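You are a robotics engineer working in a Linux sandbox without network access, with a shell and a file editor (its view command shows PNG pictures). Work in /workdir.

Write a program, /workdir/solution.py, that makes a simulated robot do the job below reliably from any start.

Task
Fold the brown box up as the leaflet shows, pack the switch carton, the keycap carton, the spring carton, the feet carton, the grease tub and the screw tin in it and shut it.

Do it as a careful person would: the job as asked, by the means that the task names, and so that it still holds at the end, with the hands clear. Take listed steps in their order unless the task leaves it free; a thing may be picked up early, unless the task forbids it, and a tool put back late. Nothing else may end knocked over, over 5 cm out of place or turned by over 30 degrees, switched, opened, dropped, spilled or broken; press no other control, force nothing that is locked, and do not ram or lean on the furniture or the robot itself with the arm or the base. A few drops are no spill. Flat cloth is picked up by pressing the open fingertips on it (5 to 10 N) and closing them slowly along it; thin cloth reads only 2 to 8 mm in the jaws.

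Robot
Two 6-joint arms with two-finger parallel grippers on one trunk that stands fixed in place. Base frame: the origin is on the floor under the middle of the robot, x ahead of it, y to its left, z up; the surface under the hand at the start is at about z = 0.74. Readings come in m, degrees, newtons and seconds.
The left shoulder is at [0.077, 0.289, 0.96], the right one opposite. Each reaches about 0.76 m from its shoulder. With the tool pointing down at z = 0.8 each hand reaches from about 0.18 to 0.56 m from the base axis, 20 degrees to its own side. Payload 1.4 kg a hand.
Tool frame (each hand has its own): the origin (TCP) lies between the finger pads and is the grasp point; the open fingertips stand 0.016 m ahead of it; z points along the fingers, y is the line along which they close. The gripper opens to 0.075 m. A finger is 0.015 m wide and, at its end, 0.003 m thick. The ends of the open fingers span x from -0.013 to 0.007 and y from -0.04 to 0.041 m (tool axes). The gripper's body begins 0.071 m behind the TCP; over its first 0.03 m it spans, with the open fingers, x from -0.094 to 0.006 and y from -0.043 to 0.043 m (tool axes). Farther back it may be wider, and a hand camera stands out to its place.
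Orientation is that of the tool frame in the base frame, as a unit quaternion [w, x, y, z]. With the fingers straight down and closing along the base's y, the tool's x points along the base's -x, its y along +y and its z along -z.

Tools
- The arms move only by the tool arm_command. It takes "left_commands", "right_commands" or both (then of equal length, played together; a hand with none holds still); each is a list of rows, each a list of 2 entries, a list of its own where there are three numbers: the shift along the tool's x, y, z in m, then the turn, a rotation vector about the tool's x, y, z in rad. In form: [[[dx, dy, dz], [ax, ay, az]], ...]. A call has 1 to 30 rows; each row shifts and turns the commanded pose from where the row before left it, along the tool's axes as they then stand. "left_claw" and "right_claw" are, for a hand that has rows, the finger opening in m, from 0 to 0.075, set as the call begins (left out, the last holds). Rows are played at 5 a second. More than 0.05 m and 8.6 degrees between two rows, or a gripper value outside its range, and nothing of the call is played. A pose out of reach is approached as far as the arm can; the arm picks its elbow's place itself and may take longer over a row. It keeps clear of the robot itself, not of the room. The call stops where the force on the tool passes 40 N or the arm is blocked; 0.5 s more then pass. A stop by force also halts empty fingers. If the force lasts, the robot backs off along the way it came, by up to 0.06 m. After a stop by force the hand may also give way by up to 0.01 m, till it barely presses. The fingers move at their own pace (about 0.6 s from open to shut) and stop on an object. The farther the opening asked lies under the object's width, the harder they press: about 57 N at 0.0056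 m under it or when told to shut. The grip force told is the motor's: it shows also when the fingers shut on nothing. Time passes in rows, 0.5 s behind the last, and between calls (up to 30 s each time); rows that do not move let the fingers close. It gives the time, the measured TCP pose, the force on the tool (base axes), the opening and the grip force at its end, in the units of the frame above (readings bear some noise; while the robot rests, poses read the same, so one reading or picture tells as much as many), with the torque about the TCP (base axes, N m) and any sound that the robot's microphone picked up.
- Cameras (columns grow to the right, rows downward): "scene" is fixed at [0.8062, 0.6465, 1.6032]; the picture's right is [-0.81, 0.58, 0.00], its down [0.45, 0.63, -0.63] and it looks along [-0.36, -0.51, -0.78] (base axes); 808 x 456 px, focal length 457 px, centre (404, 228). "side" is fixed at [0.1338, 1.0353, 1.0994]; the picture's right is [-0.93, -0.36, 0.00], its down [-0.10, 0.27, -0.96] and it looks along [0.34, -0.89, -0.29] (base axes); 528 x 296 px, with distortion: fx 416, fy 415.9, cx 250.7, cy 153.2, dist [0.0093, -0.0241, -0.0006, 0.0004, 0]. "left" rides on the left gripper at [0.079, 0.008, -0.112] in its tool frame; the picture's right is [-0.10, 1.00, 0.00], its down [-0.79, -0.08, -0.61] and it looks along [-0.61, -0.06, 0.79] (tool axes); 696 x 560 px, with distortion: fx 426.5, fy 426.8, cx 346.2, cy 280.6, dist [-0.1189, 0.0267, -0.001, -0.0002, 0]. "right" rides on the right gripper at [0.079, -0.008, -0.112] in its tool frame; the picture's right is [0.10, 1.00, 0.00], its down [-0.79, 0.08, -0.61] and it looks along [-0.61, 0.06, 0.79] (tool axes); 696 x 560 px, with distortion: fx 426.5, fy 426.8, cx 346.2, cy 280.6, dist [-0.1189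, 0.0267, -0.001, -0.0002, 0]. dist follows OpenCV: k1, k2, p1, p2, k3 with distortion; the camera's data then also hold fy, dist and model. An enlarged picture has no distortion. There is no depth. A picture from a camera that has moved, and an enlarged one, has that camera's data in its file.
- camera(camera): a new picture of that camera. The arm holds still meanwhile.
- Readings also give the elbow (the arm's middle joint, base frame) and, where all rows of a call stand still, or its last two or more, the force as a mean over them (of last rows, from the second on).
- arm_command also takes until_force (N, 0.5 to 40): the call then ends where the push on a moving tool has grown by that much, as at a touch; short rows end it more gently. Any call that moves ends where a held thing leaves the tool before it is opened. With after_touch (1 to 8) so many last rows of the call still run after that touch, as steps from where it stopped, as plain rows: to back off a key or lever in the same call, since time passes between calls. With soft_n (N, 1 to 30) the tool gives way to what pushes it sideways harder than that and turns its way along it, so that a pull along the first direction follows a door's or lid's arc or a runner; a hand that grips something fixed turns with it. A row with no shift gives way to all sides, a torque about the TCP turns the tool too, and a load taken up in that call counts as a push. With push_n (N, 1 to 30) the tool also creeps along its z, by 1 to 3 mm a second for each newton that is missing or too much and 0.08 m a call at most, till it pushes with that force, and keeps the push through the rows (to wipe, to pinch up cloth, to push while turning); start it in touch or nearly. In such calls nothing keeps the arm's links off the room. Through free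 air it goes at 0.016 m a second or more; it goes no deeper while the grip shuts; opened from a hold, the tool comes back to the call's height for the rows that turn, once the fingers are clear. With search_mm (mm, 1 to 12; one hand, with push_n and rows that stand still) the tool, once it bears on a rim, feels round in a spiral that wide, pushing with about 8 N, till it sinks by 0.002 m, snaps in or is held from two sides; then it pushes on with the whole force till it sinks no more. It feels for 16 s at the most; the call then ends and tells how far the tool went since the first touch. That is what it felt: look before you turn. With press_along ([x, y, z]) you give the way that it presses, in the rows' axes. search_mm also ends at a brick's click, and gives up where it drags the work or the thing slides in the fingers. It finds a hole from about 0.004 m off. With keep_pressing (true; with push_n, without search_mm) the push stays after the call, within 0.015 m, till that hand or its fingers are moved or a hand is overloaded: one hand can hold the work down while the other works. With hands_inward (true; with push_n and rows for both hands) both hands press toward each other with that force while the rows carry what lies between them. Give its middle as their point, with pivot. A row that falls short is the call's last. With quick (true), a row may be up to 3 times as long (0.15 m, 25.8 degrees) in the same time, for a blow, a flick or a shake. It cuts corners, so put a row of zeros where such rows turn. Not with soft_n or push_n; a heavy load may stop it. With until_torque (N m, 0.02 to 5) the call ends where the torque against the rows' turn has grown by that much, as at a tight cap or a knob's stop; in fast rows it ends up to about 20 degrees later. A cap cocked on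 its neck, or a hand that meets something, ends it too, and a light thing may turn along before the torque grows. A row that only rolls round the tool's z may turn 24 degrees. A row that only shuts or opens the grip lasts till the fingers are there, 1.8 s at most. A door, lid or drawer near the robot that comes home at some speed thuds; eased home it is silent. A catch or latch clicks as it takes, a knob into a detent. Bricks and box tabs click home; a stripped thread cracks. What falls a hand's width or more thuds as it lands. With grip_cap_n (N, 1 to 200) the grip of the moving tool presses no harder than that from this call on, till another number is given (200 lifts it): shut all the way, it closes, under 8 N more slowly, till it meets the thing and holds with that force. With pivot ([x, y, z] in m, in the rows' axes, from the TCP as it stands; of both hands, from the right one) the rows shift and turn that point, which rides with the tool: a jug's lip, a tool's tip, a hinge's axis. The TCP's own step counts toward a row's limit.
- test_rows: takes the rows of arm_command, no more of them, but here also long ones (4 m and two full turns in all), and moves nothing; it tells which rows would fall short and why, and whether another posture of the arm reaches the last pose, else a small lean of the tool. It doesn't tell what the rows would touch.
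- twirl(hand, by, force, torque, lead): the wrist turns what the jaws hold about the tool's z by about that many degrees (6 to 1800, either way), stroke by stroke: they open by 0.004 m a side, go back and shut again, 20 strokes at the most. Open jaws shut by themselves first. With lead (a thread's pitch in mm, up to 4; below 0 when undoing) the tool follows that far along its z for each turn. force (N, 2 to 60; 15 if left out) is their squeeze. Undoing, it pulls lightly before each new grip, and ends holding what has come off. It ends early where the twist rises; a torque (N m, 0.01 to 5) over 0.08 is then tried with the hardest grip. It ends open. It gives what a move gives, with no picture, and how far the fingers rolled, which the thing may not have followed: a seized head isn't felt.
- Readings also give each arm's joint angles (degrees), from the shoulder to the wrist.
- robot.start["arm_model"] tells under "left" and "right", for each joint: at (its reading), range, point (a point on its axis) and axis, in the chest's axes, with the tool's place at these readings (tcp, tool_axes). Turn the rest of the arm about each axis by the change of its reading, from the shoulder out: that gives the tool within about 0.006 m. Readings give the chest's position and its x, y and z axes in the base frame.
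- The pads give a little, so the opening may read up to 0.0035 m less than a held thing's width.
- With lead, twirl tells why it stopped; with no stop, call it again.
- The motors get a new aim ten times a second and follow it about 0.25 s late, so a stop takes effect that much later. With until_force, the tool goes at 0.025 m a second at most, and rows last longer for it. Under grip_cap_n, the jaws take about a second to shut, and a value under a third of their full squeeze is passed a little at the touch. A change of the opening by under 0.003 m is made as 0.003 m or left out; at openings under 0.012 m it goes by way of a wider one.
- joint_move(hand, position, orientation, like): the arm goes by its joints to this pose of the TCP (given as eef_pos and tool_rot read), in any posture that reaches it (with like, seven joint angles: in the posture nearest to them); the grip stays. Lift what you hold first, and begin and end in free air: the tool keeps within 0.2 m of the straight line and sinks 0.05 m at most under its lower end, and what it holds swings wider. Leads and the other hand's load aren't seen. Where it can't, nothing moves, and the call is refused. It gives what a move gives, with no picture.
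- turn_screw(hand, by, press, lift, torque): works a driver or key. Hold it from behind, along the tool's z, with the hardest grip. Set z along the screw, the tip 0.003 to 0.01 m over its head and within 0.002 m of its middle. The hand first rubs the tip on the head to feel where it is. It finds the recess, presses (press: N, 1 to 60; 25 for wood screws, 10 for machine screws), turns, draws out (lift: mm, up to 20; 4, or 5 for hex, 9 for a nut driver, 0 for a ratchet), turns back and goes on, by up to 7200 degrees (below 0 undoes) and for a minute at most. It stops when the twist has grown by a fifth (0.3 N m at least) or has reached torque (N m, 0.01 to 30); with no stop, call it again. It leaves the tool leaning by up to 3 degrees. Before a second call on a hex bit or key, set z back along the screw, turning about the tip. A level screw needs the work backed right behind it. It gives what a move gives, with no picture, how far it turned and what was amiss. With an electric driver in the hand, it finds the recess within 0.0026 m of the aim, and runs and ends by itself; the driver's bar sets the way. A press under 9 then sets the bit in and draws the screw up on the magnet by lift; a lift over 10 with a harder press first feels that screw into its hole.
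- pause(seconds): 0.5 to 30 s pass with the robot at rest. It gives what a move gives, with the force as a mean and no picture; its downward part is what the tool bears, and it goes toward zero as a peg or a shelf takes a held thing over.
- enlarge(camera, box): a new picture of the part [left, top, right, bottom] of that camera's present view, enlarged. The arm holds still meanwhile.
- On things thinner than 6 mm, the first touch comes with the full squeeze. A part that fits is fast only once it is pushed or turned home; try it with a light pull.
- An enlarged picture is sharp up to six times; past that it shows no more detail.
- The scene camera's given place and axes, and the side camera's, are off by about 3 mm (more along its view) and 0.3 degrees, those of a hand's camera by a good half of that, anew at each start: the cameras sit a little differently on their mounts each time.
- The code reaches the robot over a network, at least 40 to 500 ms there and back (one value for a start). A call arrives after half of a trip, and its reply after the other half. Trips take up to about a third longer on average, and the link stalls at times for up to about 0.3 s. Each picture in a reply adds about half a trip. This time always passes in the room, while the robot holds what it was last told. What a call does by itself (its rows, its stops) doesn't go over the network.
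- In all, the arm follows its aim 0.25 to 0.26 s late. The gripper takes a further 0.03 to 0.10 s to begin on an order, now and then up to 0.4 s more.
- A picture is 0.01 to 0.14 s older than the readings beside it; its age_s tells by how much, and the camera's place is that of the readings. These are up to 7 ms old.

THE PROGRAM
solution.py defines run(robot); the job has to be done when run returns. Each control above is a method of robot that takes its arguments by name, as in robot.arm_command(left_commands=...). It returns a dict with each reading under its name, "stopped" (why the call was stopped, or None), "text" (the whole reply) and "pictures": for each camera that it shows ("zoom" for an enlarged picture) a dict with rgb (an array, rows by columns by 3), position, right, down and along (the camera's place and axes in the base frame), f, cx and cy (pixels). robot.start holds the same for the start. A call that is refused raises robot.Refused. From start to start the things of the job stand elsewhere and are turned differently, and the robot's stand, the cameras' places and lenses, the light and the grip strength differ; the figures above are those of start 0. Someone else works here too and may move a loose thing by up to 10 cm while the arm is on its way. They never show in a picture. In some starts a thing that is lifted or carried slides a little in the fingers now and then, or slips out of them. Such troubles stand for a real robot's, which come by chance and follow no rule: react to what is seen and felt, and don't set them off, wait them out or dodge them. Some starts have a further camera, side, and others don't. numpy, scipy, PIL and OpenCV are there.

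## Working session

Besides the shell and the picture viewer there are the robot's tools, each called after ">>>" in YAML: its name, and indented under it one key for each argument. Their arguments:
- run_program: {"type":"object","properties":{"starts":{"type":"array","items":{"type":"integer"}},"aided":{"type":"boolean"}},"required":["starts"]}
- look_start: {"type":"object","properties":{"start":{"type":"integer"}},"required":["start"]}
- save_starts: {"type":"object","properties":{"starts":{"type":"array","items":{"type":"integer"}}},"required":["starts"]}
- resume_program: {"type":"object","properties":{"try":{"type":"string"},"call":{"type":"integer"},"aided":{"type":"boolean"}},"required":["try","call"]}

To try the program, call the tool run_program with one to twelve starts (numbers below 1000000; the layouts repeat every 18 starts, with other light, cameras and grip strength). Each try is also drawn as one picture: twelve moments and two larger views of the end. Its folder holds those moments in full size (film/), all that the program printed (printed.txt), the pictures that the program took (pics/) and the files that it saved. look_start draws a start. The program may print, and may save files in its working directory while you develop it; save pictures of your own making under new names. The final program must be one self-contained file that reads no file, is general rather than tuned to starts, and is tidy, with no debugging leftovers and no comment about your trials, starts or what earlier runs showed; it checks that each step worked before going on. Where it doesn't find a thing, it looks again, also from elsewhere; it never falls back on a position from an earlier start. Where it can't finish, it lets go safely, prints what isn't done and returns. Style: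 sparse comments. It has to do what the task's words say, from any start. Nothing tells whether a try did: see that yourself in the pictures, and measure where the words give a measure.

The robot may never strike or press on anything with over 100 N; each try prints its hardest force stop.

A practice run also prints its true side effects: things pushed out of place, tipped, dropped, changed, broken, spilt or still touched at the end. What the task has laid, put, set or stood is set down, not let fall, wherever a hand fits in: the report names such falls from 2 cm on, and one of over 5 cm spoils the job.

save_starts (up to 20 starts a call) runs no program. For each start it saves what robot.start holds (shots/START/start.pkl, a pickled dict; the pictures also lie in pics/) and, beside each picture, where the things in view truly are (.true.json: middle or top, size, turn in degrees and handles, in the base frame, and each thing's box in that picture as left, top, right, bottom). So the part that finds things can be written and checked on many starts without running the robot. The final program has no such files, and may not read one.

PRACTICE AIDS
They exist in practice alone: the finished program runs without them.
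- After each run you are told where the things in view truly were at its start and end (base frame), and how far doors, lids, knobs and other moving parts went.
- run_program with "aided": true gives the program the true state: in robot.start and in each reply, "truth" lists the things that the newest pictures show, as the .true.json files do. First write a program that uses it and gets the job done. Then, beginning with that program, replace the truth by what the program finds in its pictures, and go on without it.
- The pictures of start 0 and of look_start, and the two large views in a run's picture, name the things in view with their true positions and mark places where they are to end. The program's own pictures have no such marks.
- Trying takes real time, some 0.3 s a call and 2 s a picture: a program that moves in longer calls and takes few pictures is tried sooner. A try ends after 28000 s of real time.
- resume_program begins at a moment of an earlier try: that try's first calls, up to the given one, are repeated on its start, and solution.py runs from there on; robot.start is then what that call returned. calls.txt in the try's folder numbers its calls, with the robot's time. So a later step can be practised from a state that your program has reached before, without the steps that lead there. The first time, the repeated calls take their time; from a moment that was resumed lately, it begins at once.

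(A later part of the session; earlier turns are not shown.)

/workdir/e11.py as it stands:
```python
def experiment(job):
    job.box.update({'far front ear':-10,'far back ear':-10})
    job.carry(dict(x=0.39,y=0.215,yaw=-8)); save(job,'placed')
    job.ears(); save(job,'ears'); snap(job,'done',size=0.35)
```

```bash
cd /workdir && wc -l kin.py see.py act.py job.py fold.py devvis.py dev.py e11.py && cat kin.py act.py
```

```text
  128 kin.py
  424 see.py
  256 act.py
  269 job.py
  186 fold.py
   36 devvis.py
   86 dev.py
    4 e11.py
 1389 total
import itertools
import math

import cv2
import numpy as np
from scipy.optimize import least_squares
from scipy.spatial import ConvexHull, cKDTree
from scipy.spatial.transform import Rotation as Rot

np.set_printoptions(precision=4, suppress=True, linewidth=160)
EX, EY, EZ = np.eye(3)
OTHER = {"left": "right", "right": "left"}


def unit(v):
    v = np.asarray(v, float)
    return v / np.linalg.norm(v)


def rot(axis, degrees):
    return Rot.from_rotvec(unit(axis) * math.radians(degrees)).as_matrix()


def rotvec(R):
    return Rot.from_matrix(R).as_rotvec()


def from_quat(q):
    return Rot.from_quat([q[1], q[2], q[3], q[0]]).as_matrix()


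def to_quat(R):
    x, y, z, w = Rot.from_matrix(R).as_quat()
    return [float(w), float(x), float(y), float(z)]


def pose(p, R=None):
    T = np.eye(4)
    T[:3, 3] = p
    if R is not None:
        T[:3, :3] = R
    return T


def inv(T):
    return pose(-T[:3, :3].T @ T[:3, 3], T[:3, :3].T)


def apply(T, p):
    return np.asarray(p, float) @ T[:3, :3].T + T[:3, 3]


def frame(z, y):
    z = unit(z)
    y = unit(np.asarray(y, float) - np.dot(y, z) * z)
    return np.column_stack([np.cross(y, z), y, z])


def turn_about(point, axis, angle):
    k = np.array([[0, -axis[2], axis[1]], [axis[2], 0, -axis[0]], [-axis[1], axis[0], 0]])
    R = np.eye(3) + math.sin(angle) * k + (1 - math.cos(angle)) * k @ k
    return pose(point - R @ point, R)


class Chain:
    """One arm's kinematics, in the base frame."""

    def __init__(self, model, chest):
        use = [0, 1, 3, 4, 5, 6]
        self.at = np.radians(model["at"])[use]
        self.limits = np.radians(model["range"])[use]
        self.points = apply(chest, np.array(model["point"])[use])
        self.axes = np.array([unit(chest[:3, :3] @ model["axis"][j]) for j in use])
        self.tool = chest @ pose(model["tcp"], Rot.from_matrix(np.array(model["tool_axes"]).T).as_matrix())
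        square = np.radians([0, 0, 90, 0, 90, 0])
        links = self.links(square)
        p = [apply(T, point) for T, point in zip(links, self.points)]
        self.signs = np.sign([links[j][:3, :3] @ self.axes[j] @ e for j, e in ((0, EZ), (4, EZ), (5, EX))])
        self.square = self.forward(square)
        self.wrist = apply(inv(self.square), [p[4][0], p[5][1], p[5][2]])
        self.bones = [complex(*d[[2, 0]]) for d in (p[1] - p[0], p[2] - p[1], p[3] - p[2], (p[4] - p[3]) * EX)]

    def links(self, q):
        T, out = np.eye(4), []
        for point, axis, angle in zip(self.points, self.axes, q - self.at):
            T = T @ turn_about(point, axis, angle)
            out.append(T)
        return out

    def forward(self, q):
        return self.links(q)[-1] @ self.tool

    def jacobian(self, q):
        links = self.links(q)
        T = links[-1] @ self.tool
        J = np.zeros((6, 6))
        for j, L in enumerate(links):
            axis = L[:3, :3] @ self.axes[j]
            J[:3, j] = np.cross(axis, T[:3, 3] - apply(L, self.points[j]))
            J[3:, j] = axis
        return T, J

    def guess(self, goal):
        """The joints for a tool pose, their ranges aside; out of reach, the elbow comes out straight."""
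        d = apply(goal, self.wrist) - self.points[0]
        heading = math.atan2(d[1], d[0])
        R = turn_about(0 * EZ, EZ, -heading)[:3, :3] @ goal[:3, :3]
        aside, pitch = math.asin(np.clip(R[1, 2], -1, 1)), math.atan2(-R[2, 2], R[0, 2])
        pitch += 2 * math.pi * (pitch < -math.pi / 2)
        roll = (turn_about(0 * EZ, EY, pitch) @ turn_about(0 * EZ, EZ, aside))[:3, :3].T @ R @ self.square[:3, :3].T
        neck, upper, fore, hand = self.bones
        span = complex(d[2], math.hypot(d[0], d[1])) - neck - hand * np.exp(1j * pitch)
        cosine = (abs(span) ** 2 - abs(upper) ** 2 - abs(fore) ** 2) / (2 * abs(upper * fore))
        elbow = math.acos(np.clip(cosine, -1, 1)) - np.angle(fore / upper)
        shoulder = np.angle(span / (upper + fore * np.exp(1j * elbow)))
        first, fifth, sixth = self.signs * [heading, aside, math.atan2(roll[2, 1], roll[1, 1])]
        return np.array([first, shoulder, elbow + math.pi / 2, pitch - shoulder - elbow, fifth + math.pi / 2, sixth])

    def solve(self, goal, q):
        w = np.array([1, 1, 1, 0.2, 0.2, 0.2])
        for _ in range(8):
            T, J = self.jacobian(q)
            e = w * np.r_[goal[:3, 3] - T[:3, 3], rotvec(goal[:3, :3] @ T[:3, :3].T)]
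            if np.linalg.norm(e) < 2e-5:
                break
            J = w[:, None] * J
            q = q + np.clip(np.linalg.solve(J.T @ J + 1e-5 * np.eye(6), J.T @ e), -0.1, 0.1)
        return q


# ---------------------------------------------------------------- the arms

STIFFNESS = np.array([80.0, 80, 80, 10, 10, 10])
OPEN = 0.075
TIP = np.array([0.0, 0.0, 0.0155])


def surface(solids, step=0.009):
    points = []
    for corners in solids:
        for a, b, c in corners[ConvexHull(corners).simplices]:
            n = math.ceil(max(map(np.linalg.norm, (a - b, b - c, c - a))) / step)
            points += [a + (i * (b - a) + j * (c - a)) / n for i in range(n + 1) for j in range(n + 1 - i)]
    points = np.array(points)
    return points[np.unique(np.round(points / step), axis=0, return_index=True)[1]]


CAMERA = block((-0.02, 0.105), (-0.025, 0.025), (-0.145, -0.1))
BODY = surface(hand_solids(0)[:2] + [CAMERA], 0.012)
FINGER = surface(hand_solids(0)[5:], 0.006)
BONE = 0.038


class Trouble(Exception):
    """A step did not work."""


def between(A, B, u):
    turn = Rot.from_rotvec(u * rotvec(A[:3, :3].T @ B[:3, :3])).as_matrix()
    return pose(A[:3, 3] + u * (B[:3, 3] - A[:3, 3]), A[:3, :3] @ turn)


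def line(A, B, step=0.03, degrees=7.0):
    """Poses from A (left out) to B, one a row."""
    angle = math.degrees(np.linalg.norm(rotvec(A[:3, :3].T @ B[:3, :3])))
    n = max(1, math.ceil(np.linalg.norm(B[:3, 3] - A[:3, 3]) / step), math.ceil(angle / degrees))
    return [between(A, B, (i + 1) / n) for i in range(n)]


def shifted(T, by):
    return pose(T[:3, 3] + by, T[:3, :3])


class Arm:
    """One arm: what it reads, what it was told, and how its true pose differs from both."""

    def __init__(self, name, start):
        self.name = name
        self.chain = Chain(start["arm_model"][name], pose(start["chest position"], np.array(start["chest axes"]).T))
        self.zero = np.zeros(6)
        self.fix = np.eye(4)
        self.claw = OPEN
        self.update(start)
        self.mount = inv(self.chain.forward(self.q)) @ View(start["pictures"][name]).told
        self.restart()

    def update(self, reply):
        told = pose(reply[self.name + "_eef_pos"], from_quat(reply[self.name + "_tool_rot"]))
        self.q = self.chain.solve(told, np.radians(reply[self.name + "_joint angles"])[[0, 1, 3, 4, 5, 6]])
        self.opening = reply[self.name + "_opening"]
        self.force = np.array(reply[self.name + "_contact_force"])

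    def restart(self, q=None):
        self.want = (self.q if q is None else q).copy()
        self.lead = np.zeros(6)
        self.push, self.contact = np.zeros(3), TIP
        self.told = self.chain.forward(self.want)

    def true(self, q):
        return self.fix @ self.chain.forward(q + self.zero)

    @property
    def now(self):
        return self.true(self.q)

    @property
    def goal(self):
        return self.true(self.want)

    def joints(self, T):
        return self.chain.guess(inv(self.fix) @ T) - self.zero

    def room(self, q):
        """Degrees left to the nearest joint limit."""
        low, high = self.chain.limits.T
        return math.degrees(min((q - low).min(), (high - q).min(), (q[2] + self.zero[2] - 0.5) / 2))

    def plan(self, path):
        out = []
        for T in path:
            q = self.joints(T)
            if self.room(q) < 0.5:
                raise Trouble(f"the {self.name} hand can't reach {np.round(T[:3, 3], 3)}")
            out.append(self.chain.solve(inv(self.fix) @ T, q + self.zero) - self.zero)
        return out

    def lag(self):
        """How far each joint trails its aim; the shoulder's friction grows with the reach."""
        wrist = apply(self.chain.links(self.want)[3], self.chain.points[3])
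        reach = np.linalg.norm((wrist - self.chain.points[0])[:2])
        return np.radians([0.22, np.interp(reach, [0.22, 0.48], [0.35, 1.05]), 0.5, 0.4, 0.38, 0.42])

    def aim(self):
        """The pose to command: the wanted joints, led by their lag and bent by the wanted push."""
        T, J = self.chain.jacobian(self.want + self.zero)
        torque = J.T @ np.r_[self.push, np.cross(T[:3, :3] @ self.contact, self.push)]
        return self.chain.forward(np.clip(self.want + self.lead + torque / STIFFNESS, *(self.chain.limits + [0.01, -0.01]).T))

    def bow(self):
        """How far the aim lies from the wanted pose."""
        return np.linalg.norm(self.aim()[:3, 3] - self.chain.forward(self.want)[:3, 3])

    def advance(self, q, push):
        lag = self.lag()
        self.lead = np.clip(self.lead + 2 * (q - self.want), -lag, lag)
        self.want, self.push = q, np.array(push, float)
        return self.aim()

    def bones(self, q):
        """The joints from the shoulder to the wrist."""
        links = self.chain.links(q + self.zero)
        joints = [apply(links[j], self.chain.points[j]) for j in range(1, 4)]
        return apply(self.fix, joints + [apply(links[5] @ self.chain.tool, self.chain.wrist)])

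    def solids(self, grow=0.006):
        ball, joints = block(*[(-0.04, 0.04)] * 3), self.bones(self.q)
        return [apply(self.now, part) for part in hand_solids(self.opening, grow) + [CAMERA]] + [
            np.r_[a + ball, b + ball] for a, b in zip(joints[:-1], joints[1:])]

    def cloud(self, q, opening):
        """Points on the fingers, points on the rest of the hand, and points along the arm's bones."""
        T, joints = self.true(q), self.bones(q)
        fingers = np.r_[FINGER + EY * opening / 2, (FINGER + EY * opening / 2) * [1, -1, 1]]
        return apply(T, fingers), apply(T, BODY), np.linspace(joints[:-1], joints[1:], 10).reshape(-1, 3)

    def hull(self, q=None):
        fingers, body, bones = self.cloud(self.q if q is None else q, self.claw)
        return [(cKDTree(np.r_[fingers[::4], body]), 0.0), (cKDTree(bones), BONE)]


class Rig:
    """Moves both arms by true poses and takes pictures."""

    def __init__(self, robot):
        self.robot = robot
        self.arms = {name: Arm(name, robot.start) for name in OTHER}
        self.left, self.right = self.arms["left"], self.arms["right"]
        self.fixed = {name: View(picture) for name, picture in robot.start["pictures"].items() if name not in OTHER}
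        self.reply = None

    def call(self, control, **arguments):
        reply = getattr(self.robot, control)(**arguments)
        if "left_eef_pos" in reply:
            self.reply = reply
            for arm in self.arms.values():
                arm.update(reply)
        return reply

    def send(self, aims, claws, **options):
        """Plays commanded poses, a list for each moving arm."""
        rows = {arm: [] for arm in aims}
        for poses in zip(*aims.values()):
            n = max(len(line(arm.told, T, 0.048, 8.3)) for arm, T in zip(aims, poses))
            for arm, T in zip(aims, poses):
                for step in [between(arm.told, T, (i + 1) / n) for i in range(n)]:
                    d = inv(arm.told) @ step
                    rows[arm].append([d[:3, 3].tolist(), rotvec(d[:3, :3]).tolist()])
                    arm.told = step
        for arm, claw in claws.items():
            arm.claw = claw
        for i in range(0, len(next(iter(rows.values()))), 30):
            arguments = {arm.name + "_commands": rows[arm][i:i + 30] for arm in rows}
            if i == 0:
                arguments.update({arm.name + "_claw": float(claw) for arm, claw in claws.items()})
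            reply = self.call("arm_command", **arguments, **options)
            if reply["stopped"]:
                for arm in rows:
                    arm.restart()
                raise Trouble(f"a move was stopped: {reply['stopped']}")

    def play(self, paths, claws=None, pushes=None, **options):
        """Follows a list of true poses with each arm in paths, a pose a row.

        pushes gives an arm's force on the work: one to ramp to, or one for each row."""
        claws, pushes = claws or {}, pushes or {}
        plans = {arm: arm.plan(path) for arm, path in paths.items()}
        plans.update({arm: [arm.want] for arm in list(claws) + list(pushes) if arm not in plans})
        n = max(map(len, plans.values()))
        for arm, plan in plans.items():
            push = np.array(pushes.get(arm, arm.push), float)
            push = list(np.linspace(arm.push, push, len(plan) + 1)[1:] if push.ndim == 1 else push)
            plans[arm] = list(zip(plan + plan[-1:] * (n - len(plan)), push + push[-1:] * (n - len(push))))
        aims = {arm: [] for arm in plans}
        for i in range(n):
            for arm, plan in plans.items():
                aims[arm].append(arm.advance(*plan[i]))
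            # A long call whose aim lies far beyond the touch would count as a blocked arm.
            if i == n - 1 or any(len(aims[arm]) > 1 and arm.bow() > 0.048 for arm in plans):
                self.send(aims, claws, **options)
                aims, claws = {arm: [] for arm in plans}, {}

    def move(self, arm, *goals, step=0.03, degrees=7.0, claw=None, push=None, **options):
        path = [arm.goal]
        for T in goals:
            path += line(path[-1], T, step, degrees)
        self.play({arm: path[1:]}, {} if claw is None else {arm: claw}, {} if push is None else {arm: push}, **options)

    def press(self, arm, push, rows=2):
        self.play({arm: [arm.goal] * rows}, pushes={arm: push})

    def grip(self, arm, claw, rows=3, **options):
        self.send({arm: [arm.told] * rows}, {arm: claw}, **options)

    def settle(self, arm, within=0.0008, tries=4):
        """In free air: works off what the joints' friction has left."""
        for _ in range(tries):
            if np.linalg.norm(apply(arm.now, arm.contact) - apply(arm.goal, arm.contact)) < within:
                break
            miss = arm.want - arm.q
            way = np.sign(miss) * (np.abs(miss) > 0.001)
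            held = (arm.lead + miss) * way
            arm.lead = np.where(way == 0, arm.lead, way * np.maximum(held, 0.6 * arm.lag()))
            self.send({arm: [arm.aim()] * 2}, {})

    def swing(self, arm, T):
        """By the joints, through free air; also tells the arm its aim afresh."""
        q = arm.plan([T])[0]
        aim = arm.chain.forward(q)
        self.call("joint_move", hand=arm.name, position=aim[:3, 3].tolist(), orientation=to_quat(aim[:3, :3]),
                  like=np.degrees(np.insert(q, 2, 0)).tolist())
        arm.restart(q)

    def picture(self, name, around=None, size=None):
        """A new view; of a fixed camera enlarged to size (m) round a point, if given."""
        if name in self.arms:
            arm = self.arms[name]
            view = View(self.call("camera", camera=name)["pictures"][name], arm.now @ arm.mount)
            view.q = arm.q
            view.hide([apply(arm.now, part) for part in hand_solids(arm.opening, 0.002)])
            view.hide(self.arms[OTHER[name]].solids())
            return view
        whole = self.fixed[name]
        if around is None:
            view = View(self.call("camera", camera=name)["pictures"][name], whole.T)
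        else:
            half = 0.5 * size * whole.f[0] / np.linalg.norm(around - whole.T[:3, 3]) * whole.size / whole.size[1]
            half = np.minimum(half, whole.size / 2 - 1)
            middle = np.clip(whole.pixels(around), half, whole.size - half)
            reply = self.call("enlarge", camera=name, box=[int(v) for v in np.r_[middle - half, middle + half]])
            view = View(reply["pictures"]["zoom"])
            view.T = whole.T @ inv(whole.told) @ view.told
        for arm in self.arms.values():
            view.hide(arm.solids())
        return view
```

```bash
cd /workdir && cat job.py fold.py
```

```text
# ---------------------------------------------------------------- moving about

FAR = 0.64
KEEP, SAG, CREEP = 0.6, 2.0, 5.5


def leaning(degrees, toward, y):
    """Tool axes: fingers down but leaning so that they point toward a compass angle; y is the closing line's angle."""
    heading = rot(EZ, toward) @ EX
    return rot(np.cross(heading, EZ), degrees) @ frame(-EZ, rot(EZ, y) @ EX)


def at(point, R, tip=TIP):
    """The tool pose that puts its point tip at a point given in mm."""
    return pose(np.asarray(point, float) / 1000 - R @ tip, R)


def crease(box, name):
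    """A crease's frame: x across the flat panel, y along the crease from its middle, z out of the parent's inner face."""
    parent, point, axis, outline = PANELS[name]
    middle = point + axis * ((outline - point) @ axis).mean()
    return box.panels()[parent] @ pose(middle, np.column_stack([np.cross(EZ, axis), -axis, EZ]))


def width(name):
    _, point, axis, outline = PANELS[name]
    return 1000 * ((outline - point) @ np.cross(EZ, axis)).max()


def polar(r, degrees, along=0.0):
    return np.array([r * math.cos(math.radians(degrees)), along, r * math.sin(math.radians(degrees))])


def astride(degrees, lean, flip):
    """Tool axes in a crease's frame, with the fingers flat along a panel folded that far."""
    z, x = -polar(1, degrees), flip * EY
    return np.column_stack([x, np.cross(z, x), z]) @ turn_about(0 * EY, EY, math.radians(lean))[:3, :3]


def corner(lean, y=0.0):
    """The point of the fingertip that leads when the hand leans."""
    return TIP + [-0.005 * np.clip(lean / 10, -1, 1), y / 1000, 0]


def settled(rest, held, seconds):
    """Where a crease springs back to after being held folded."""
    return max(rest, rest + (KEEP * held - SAG - rest) * (1 - math.exp(-seconds / CREEP)))


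def card_gap(box, points, names):
    least, frames = 1.0, box.panels()
    for name in names:
        outline = PANELS[name][3]
        p = apply(inv(frames[name]), points)
        edge = np.roll(outline, -1, 0) - outline
        normal = np.c_[edge[:, 1], -edge[:, 0]] / np.linalg.norm(edge, axis=1)[:, None]
        beside = (p[:, :2] @ normal.T - (outline[:, :2] * normal).sum(1)).max(1)
        least = min(least, np.hypot(np.maximum(beside, 0), p[:, 2]).min() - CARD / 2)
    return least


class Worker:
    """Knows where the box is and keeps the arms clear of it, of the room and of each other."""

    def __init__(self, robot):
        self.rig = Rig(robot)
        self.left, self.right = self.rig.left, self.rig.right
        self.box = None
        self.stock = 0.04

    def gap(self, arm, q, opening, box=None, touched=(), other=None):
        """The least room round an arm, in m; the fingers may meet what touched names."""
        box = box or self.box
        fingers, body, bones = arm.cloud(q, opening)
        hand = np.r_[fingers, body]
        other = other or self.rig.arms[OTHER[arm.name]].hull()
        gaps = [body[:, 2].min() - TABLE, fingers[:, 2].min() - TABLE + (0.014 if "table" in touched else 0),
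                bones[:, 2].min() - BONE - TABLE, FAR - hand[:, 0].max(),
                np.maximum(hand[:, 1] + 0.02, hand[:, 2] - TABLE - self.stock).min() if self.stock else 1.0,
                card_gap(box, body, NAMES), card_gap(box, bones, NAMES) - BONE,
                card_gap(box, fingers, [name for name in NAMES if name not in touched])]
        for tree, radius in other:
            gaps += [tree.query(hand[::4])[0].min() - radius - 0.025, tree.query(bones)[0].min() - radius - BONE - 0.025]
        self.why = int(np.argmin(gaps))
        return min(gaps)

    def choose(self, options, touched, what):
        """The best of options (cost, arm, way, [(pose, opening, box), ...]) that is within reach and clear."""
        ranked = []
        for cost, arm, way, keys in options:
            room = 15.0
            for T, _, _ in keys:
                room = min(room, arm.room(arm.joints(T)))
                if room < 3:
                    break
            else:
                ranked.append((cost - 0.5 * room, len(ranked), arm, way, keys))
        best, hulls = (np.inf, None, None), {arm: self.rig.arms[OTHER[arm.name]].hull() for arm in (self.left, self.right)}
        for cost, _, arm, way, keys in sorted(ranked):
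            if cost >= best[0]:
                break
            gap = 0.012
            for T, opening, box in keys:
                gap = min(gap, self.gap(arm, arm.joints(T), opening, box, touched, hulls[arm]))
                if gap < 0.003:
                    break
            else:
                best = min(best, (cost + 1500 * (0.012 - gap), arm, way), key=lambda b: b[0])
        if best[1] is None:
            raise Trouble(f"no hand gets at {what}")
        log('choose', what, best[1].name, str(best[2])[:40], round(best[0], 1), 'of', len(ranked))
        return best[1:]

    def travel(self, arm, T, claw=None):
        """Through free air to a pose, over whatever is in the way."""
        opening = max(arm.claw, claw or 0)
        ends = [arm.want, arm.plan([T])[0]]
        other = self.rig.arms[OTHER[arm.name]].hull()
        needed = min([0.025] + [self.gap(arm, q, opening, other=other) - 0.003 for q in ends])

        def raised(T, height):
            inward = (arm.chain.points[0] - T[:3, 3]) * [1, 1, 0]
            lift = max(0.0, height - T[2, 3])
            return shifted(T, lift * EZ + unit(inward) * lift * np.interp(np.linalg.norm(inward), [0.42, 0.55], [0, 0.6]))

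        def joined(A, B):
            a, b = arm.joints(A), arm.joints(B)
            n = max(1, math.ceil(np.abs((b - a) * [0.5, 0.5, 0.4, 0.25, 0.25, 0.22]).max() / 0.028))
            return [arm.true(a + (b - a) * (i + 1) / n) for i in range(n - 1)] + [B]

        best = (-1.0, None)
        for height, by_home in itertools.product((0.0, 0.86, 0.9, 0.95, 1.0, 1.05), (False, True)):
            A, B = raised(arm.goal, height), raised(T, height)
            middle = joined(A, self.home(arm)) + joined(self.home(arm), B) if by_home else joined(A, B)
            path = line(arm.goal, A, 0.025) + middle + (line(B, T, 0.025) if height > T[2, 3] else [])
            joints = [arm.joints(P) for P in path]
            if min(map(arm.room, joints)) > 1 and np.abs(np.diff([arm.want] + joints, axis=0)).max() < 1:
                gap = min(self.gap(arm, q, opening, other=other) for q in joints)
                best = max(best, (gap - 0.002 * by_home, path), key=lambda b: b[0])
                if best[0] >= needed:
                    break
        if best[0] < min(needed, 0.005):
            raise Trouble(f"the {arm.name} hand has no free way to {np.round(T[:3, 3], 3)}")
        self.rig.play({arm: best[1]}, {} if claw is None else {arm: claw})

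    def home(self, arm):
        return pose([0.27, 0.42, 0.96] if arm is self.left else [0.30, -0.22, 0.95], leaning(0, 0, 90))

    def pause(self, seconds):
        self.rig.call("pause", seconds=seconds)

    # ------------------------------------------------------------ looking

    def survey(self):
        """Finds the blank, and by it how far the arms and cameras truly are from where they read."""
        rig = self.rig
        for arm in (self.right, self.left):
            rig.swing(arm, self.home(arm))
        scene = rig.picture("scene")
        self.box = seek_box(scene, Box(x=0.45, y=0.2))
        self.box = fit([scene], self.box, dict(x=0.01, y=0.01, yaw=2), [None], (4, 3, 2, 2))[0]
        centre = pose([self.box["x"], self.box["y"], TABLE])
        stations = {
            self.left: [((-30, 130, 130), 0, 0, 0), ((-60, -10, 70), 0, 0, 10), ((-90, -20, 70), 35, 200, 20),
                        ((-50, -60, 130), 10, 0, 90), ((-20, 30, 90), 35, -80, 45), ((-30, 30, 80), 45, 0, 90),
                        ((-40, 40, 110), 10, 0, 160), ((-30, 90, 90), 0, 0, 90)],
            self.right: [((-80, -200, 130), 0, 0, 140), ((-50, -150, 120), 10, 60, 130), ((-30, -90, 80), 20, 60, 180),
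                         ((-20, -30, 100), 40, 60, 150), ((-40, -60, 80), 35, 60, 70), ((-60, -120, 110), 30, 60, 220)]}
        views = {}
        for arm, places in stations.items():
            views[arm] = []
            for point, *angles in places:
                T = centre @ at(point, leaning(*angles))
                if arm.room(arm.joints(T)) > 3 and self.gap(arm, arm.joints(T), OPEN) > 0.035:
                    self.travel(arm, T, OPEN)
                    views[arm].append(rig.picture(arm.name))
            self.travel(arm, self.home(arm))
            arm.mount = fit_mount(views[arm], arm.mount, arm.opening)
            for view in list(views[arm]):
                view.T = arm.true(view.q) @ arm.mount
                seek_camera(view, self.box)
                report = fit([view], self.box, {}, [(0.015, 3, view.T[:3, 3] + 0.15 * view.T[:3, 2])], (12, 8, 5, 3, 2, 2))[1]
                log(arm.name, 'view', round(share(report), 2), report[0, 1].sum())
                if share(report) < 0.6 or report[0, 1].sum() < 40:
                    views[arm].remove(view)
        self.calibrate(views)

    def calibrate(self, views):
        """Finds the joints' zero errors and the blank's place that together explain the hand cameras' views."""
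        box, B = self.box, self.box.frame
        spread = np.radians([1, 1.5, 2, 3, 2, 3])
        points = apply(inv(B), edge_points(box)[0] + EZ * CARD / 2)
        seen = {view: seen_edges(view, box, view.T) for arm in views for view in views[arm]}

        def placed(x):
            return box.but(x=box["x"] + 0.005 * x[0], y=box["y"] + 0.005 * x[1], yaw=box["yaw"] + 0.4 * x[2])

        def misses(x):
            out, moved = [x], apply(placed(x).frame, points)
            for arm, zero in zip(views, x[3:].reshape(2, 6) * spread):
                for view in views[arm]:
                    index, _, uv, normal = seen[view]
                    miss = ((view.pixels(moved[index], arm.chain.forward(view.q + zero) @ arm.mount) - uv) * normal).sum(1)
                    out.append(miss * 1.5 / math.sqrt(len(miss)) * (1 + np.mean(miss ** 2) / 16) ** -0.3)
            return np.concatenate(out)

        result = least_squares(misses, np.zeros(15))
        log('calibration', result.x, 'px', np.array([np.linalg.norm(m) / 1.5 for m in np.split(result.fun[15:], np.cumsum([len(s[0]) for s in seen.values()])[:-1])]))
        self.box = placed(result.x)
        for arm, zero in zip(views, result.x[3:].reshape(2, 6) * spread):
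            arm.zero = zero
        view = self.overview()
        view.T = self.box.frame @ inv(B) @ view.T
        report = fit([view], self.box, {}, [(0.004, 0.3, self.box.frame[:3, 3])])[1]
        self.rig.fixed["scene"].T = view.T @ inv(view.told) @ self.rig.fixed["scene"].told
        log('scene', share(report))

    def overview(self):
        corners = np.concatenate([apply(T, PANELS[name][3]) for name, T in self.box.panels().items()])
        middle = (corners.min(0) + corners.max(0)) / 2
        return self.rig.picture("scene", middle, 1.7 * np.linalg.norm(corners - middle, axis=1).max())

    def look(self, arm=None, **free):
        """Finds the box and the creases named in free (name: spread) anew; corrects the arm's idea of its pose, too."""
        views, loose = [self.overview()], [None]
        unsure = [name for name in free if free[name] >= 8]
        sure = [name for name in NAMES if not set(unsure) & set(lineage(name))]
        place = dict(x=0.006, y=0.006, yaw=2.0)
        box, report = fit(views, self.box, place, loose, (20, 12, 8, 5, 3, 2), sure)
        if share(report, sure) < 0.55:
            other, found = fit(views, seek_box(views[0], self.box, 0.11, 30), place, loose, (8, 5, 3, 2), sure)
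            if found[0, 0].sum() > 1.2 * report[0, 0].sum():
                box = other
        if arm:
            arm.fix = np.eye(4)
            views.append(self.rig.picture(arm.name))
            loose.append((0.002, 0.5, arm.now[:3, 3]))
            before = views[1].T
            if unsure:
                box = fit(views, box, place, loose, (12, 8, 5, 3), sure)[0]
        for name in unsure:
            box = seek_fold(views, box, [name], 3 * free[name])
        self.box, report = fit(views, box, dict(free, **place), loose, (5, 3, 2, 2) if unsure else (12, 8, 5, 3, 2, 2))
        if arm:
            arm.fix = views[1].T @ inv(before)
        check(self, views, report, free, arm)
        return report

    def weigh(self, arm, name, points, force):
        """Holds the box down by pressing shut fingers on a panel that lies flat, at one of the points (mm)."""
        def tool(way, lift=0.0):
            point, *angles = way
            return self.box.frame @ at((*point, 1.5 + lift), leaning(*angles))

        away = (apply(self.box.frame, np.r_[points[0], 0] / 1000) - arm.chain.points[0])
        heading = round(math.degrees(math.atan2(away[1], away[0])) - self.box["yaw"])
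        ways = itertools.product(points, (0, 15, 25, 35), heading + np.array([0, -30, 30]), heading + np.arange(-180, 180, 45))
        options = [(2 * points.index(way[0]) + 0.1 * abs(way[1] - 25), arm, way, [(tool(way, lift), 0, self.box) for lift in (0, 40)]) for way in ways]
        way = self.choose(options, (name, "table"), f"the {name} panel")[1]
        arm.contact = TIP
        self.travel(arm, tool(way, 40), 0.0)
        self.rig.move(arm, tool(way, 8), tool(way), step=0.008)
        self.rig.press(arm, -force * EZ, 4)

    def unweigh(self, arm):
        self.rig.press(arm, 0 * EZ, 4)
        self.rig.move(arm, shifted(arm.goal, 0.04 * EZ), step=0.015)


# ---------------------------------------------------------------- folding

def blend(a, b, u):
    return a.but({key: a[key] + u * (b[key] - a[key]) for key in a})


class Grasp:
    """A hand's hold on a panel by its faces: r from the crease, along it, slanting toward its end."""

    def __init__(self, name, r, along, slant, flip):
        self.name, self.r, self.along, self.slant, self.flip = name, r, along, slant, flip

    def __repr__(self):
        return str((self.r, self.along, self.slant, self.flip))

    def tool(self, box, back=0.0, aside=0.0):
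        degrees = box[self.name]
        return crease(box, self.name) @ at(polar(self.r, degrees, self.along) + polar(aside, degrees - 90),
                                           astride(degrees, self.flip * self.slant, self.flip), TIP + EZ * back / 1000)


class Job(Worker):
    def hook(self, name):
        """One fingertip holds the card down by the crease while the other lifts the panel by its edge."""
        rig, rest = self.rig, max(self.box[name], 0.0)
        inside, flat = 7.0, rest < 7
        span = polar(width(name), rest)[0] + inside
        wide = span + 6
        level = 90 - math.degrees((3.2 if flat else 1.0) / wide)

        def tool(way, opening, degrees, lift=0.0):
            along, lean, flip = way[:3]
            return crease(self.box, name) @ at((-inside, along, 1.5 + lift), astride(degrees, lean, flip), corner(lean, -flip * opening / 2))

        clear = polar(width(name), rest)[2] + 25
        options = [(0.2 * abs(way[1]) + 0.02 * abs(way[0]) - 0.4 * way[3], arm, way,
                    [(tool(way, wide, level, clear), wide / 1000, self.box), (tool(way, wide, level), wide / 1000, self.box),
                     (tool(way, wide + 10, 90 + way[3]), (wide + 10) / 1000, self.box.but({name: rest + way[3]}))])
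                   for arm in (self.left, self.right)
                   for way in itertools.product((0, -25, 25, -50, 50), (0, 10, -10, 20, -20, 30), (1, -1),
                                                (22,) if flat else (55, 48, 42, 35, 28, 22))]
        arm, way = self.choose(options, (name, PANELS[name][0], "table"), f"the {name} panel's edge")
        arm.contact = corner(way[1], -way[2] * wide / 2)
        self.travel(arm, tool(way, wide, level, clear), wide / 1000)
        self.look(arm, **{name: 3})
        rig.move(arm, tool(way, wide, level, 7), step=0.015)
        rig.settle(arm)
        rig.move(arm, tool(way, wide, level), step=0.003)
        rig.press(arm, -16 * EZ, 4)
        if flat:
            fingers = (inv(crease(self.box, name)) @ arm.now)[:3, 2]
            level = math.degrees(math.atan2(-fingers[2], -fingers[0])) - 0.1
            rig.move(arm, tool(way, wide, level))
        tilt(self, arm, name)
        rig.play({arm: [tool(way, span, level)] * 7}, {arm: 0.0}, grip_cap_n=5 if flat else 6)
        shut = 1000 * arm.opening
        arm.contact = corner(way[1], -way[2] * shut / 2)
        if flat or rest > 20:
            rig.grip(arm, (shut - (1.5 if flat else 3)) / 1000, 2, grip_cap_n=200)
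        tilt(self, arm, name)
        for turn in (13, way[3]) if flat else way[3:]:
            rig.move(arm, tool(way, shut, 90 + turn), degrees=2.5, push=-13 * EZ)
            if not self.grips(arm):
                break
            self.pause(9)
            tilt(self, arm, name)
            if self.grips(arm):
                self.box[name] = settled(self.box[name], rest + 1.15 * turn, 9)
        loose = min(shut + 16, 1000 * OPEN)
        rig.play({arm: [tool(way, loose, 90 + turn)] * 3}, {arm: loose / 1000}, grip_cap_n=200)
        rig.press(arm, 0 * EZ, 4)
        rig.move(arm, tool(way, loose, 90 + turn, 10), tool(way, loose, 90 + turn / 3, polar(width(name), self.box[name])[2] + 25), step=0.015)
        self.look(arm, **{name: 6})

    def grips(self, arm):
        return arm.opening > 0.001 and self.rig.reply[arm.name + "_grasp_force"] > 0.8

    def pinch(self, grasps, plans, aheads=(0,), arms=None):
        """Takes a panel by its faces, so that one of the plans (cost, states of the box) can follow.

        grasps holds (cost, grasp); the hand may come at a low panel steeper, by one of aheads (degrees)."""
        rig, name = self.rig, grasps[0][1].name

        def onset(grasp, ahead, back):
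            aside = 0.5 * (grasp.r + width(name)) * math.sin(math.radians(ahead))
            return grasp.tool(self.box.but({name: self.box[name] + ahead}), back, aside), 0.024 + 0.0004 * ahead

        options = [(cost + more + 0.25 * ahead, arm, (grasp, ahead, plan),
                    [onset(grasp, ahead, back) + (self.box,) for back in (40, 0)] + [(grasp.tool(box), CARD, box) for box in plan])
                   for arm in arms or (self.left, self.right) for cost, grasp in grasps for more, plan in plans for ahead in aheads]
        arm, (grasp, ahead, plan) = self.choose(options, (name,), f"the {name} panel")
        arm.contact = TIP
        self.travel(arm, *onset(grasp, ahead, 40))
        self.look(arm, **{name: 3})
        rig.move(arm, onset(grasp, ahead, 0)[0], step=0.012)
        self.box[name] += ahead
        shut = grasp.tool(self.box)
        rig.play({arm: line(arm.goal, shut, 0.008) + [shut] * 3}, {arm: 0.0}, grip_cap_n=200)
        state(self, arm)
        return arm, grasp, plan

    def steer(self, arm, grasp, box, push=None, step=0.01, degrees=4.0):
        """Brings the box to a new state by the pinched panel."""
        ends = [grasp.tool(blend(self.box, box, u)) for u in np.linspace(0, 1, 5)]
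        n = max(2, math.ceil(sum(len(line(A, B, step / 10, degrees / 10)) for A, B in zip(ends[:-1], ends[1:])) / 10))
        self.rig.play({arm: [grasp.tool(blend(self.box, box, (i + 1) / n)) for i in range(n)]}, {}, {} if push is None else {arm: push})
        self.box = Box(box)

    def release(self, arm, grasp):
        self.rig.press(arm, 0 * EZ, 2)
        self.rig.grip(arm, 0.026)
        self.rig.move(arm, grasp.tool(self.box, 45), step=0.015)

    def side(self, name, place):
        """Raises a side wall; once it is held, the blank is also drawn to its place."""
        for _ in range(10):
            rest = self.box[name]
            if rest > 78:
                return
            if rest > 28:
                grasps = [(0.2 * abs(slant) + 0.02 * abs(along), Grasp(name, 31, along, slant, flip))
                          for along in (0, -40, 40) for slant in (0, 10, -10, 20, -20, 30, -30) for flip in (1, -1)]
                upright = self.box.but({name: 90})
                plans = [(1.5 * (147 - to), [upright, upright.but(place), upright.but(place, **{name: to})]) for to in (147, 143, 139, 135)]
                try:
                    arm, grasp, plan = self.pinch(grasps, plans, (5, 15, 25, 32))
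                except Trouble as e:
                    log(e)
                else:
                    self.steer(arm, grasp, plan[0], -4 * EZ)
                    if place:
                        self.rig.press(arm, 0 * EZ)
                        self.steer(arm, grasp, plan[1], step=0.006, degrees=2)
                        state(self, arm); snap(self, 'carried', size=0.5)
                        self.look()
                    self.steer(arm, grasp, self.box, -5 * EZ)
                    to = plan[2][name]
                    self.steer(arm, grasp, self.box.but({name: to}), degrees=2.5)
                    self.pause(16)
                    state(self, arm); snap(self, 'held')
                    self.steer(arm, grasp, self.box.but({name: settled(rest, to, 99)}), -2 * EZ, degrees=6)
                    self.release(arm, grasp)
                    self.look(arm, **{name: 6})
                    continue
            self.hook(name)
        raise Trouble(f"the {name} side won't stay up")

    def carry(self, place, names=("near", "far"), arms=None):
        """Draws the box to a place by one of its walls."""
        for name in names:
            grasps = [(0.1 * abs(slant) + 0.05 * abs(along), Grasp(name, 33, along, slant, flip))
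                      for along in (0, -30, 30) for slant in (0, 15, -15, 30, -30) for flip in (1, -1)]
            try:
                arm, grasp, _ = self.pinch(grasps, [(0, [blend(self.box, self.box.but(place), u) for u in (0.5, 1)])], arms=arms)
                break
            except Trouble:
                if name == names[-1]:
                    raise
        self.steer(arm, grasp, self.box.but(place), step=0.006, degrees=2)
        self.release(arm, grasp)
        self.look(arm)

    def ear(self, name):
        side = PANELS[name][0]
        up = np.sign(crease(self.box, name)[2, 1])
        grasps = [(0.2 * abs(lean), Grasp(name, r, 8 * up, -up * (90 + lean), flip))
                  for r in (38, 33) for lean in (0, 10, -10, -20, -30) for flip in (1, -1)]
        plans = [(1.5 * (150 - to), [self.box.but({name: a}) for a in (45, 90, to)]) for to in (150, 145, 140, 135)]
        arm, grasp, plan = self.pinch(grasps, plans, arms=[self.left])
        self.steer(arm, grasp, self.box.but({name: plan[-1][name]}), degrees=3)
        snap(self, 'to'); state(self, arm)
        self.pause(16)
        self.steer(arm, grasp, self.box.but({name: settled(0, plan[-1][name], 99)}), degrees=6)
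        self.release(arm, grasp)
        self.look(arm, **{name: 8, side: 3})

    def ears(self):
        for side, x in (("near", 55), ("far", -55)):
            self.travel(self.left, self.home(self.left))
            self.weigh(self.right, "inner", [(x, -168)], 9)
            for end in ("back", "front"):
                self.ear(f"{side} {end} ear")
            self.unweigh(self.right)
        self.travel(self.right, self.home(self.right))
```

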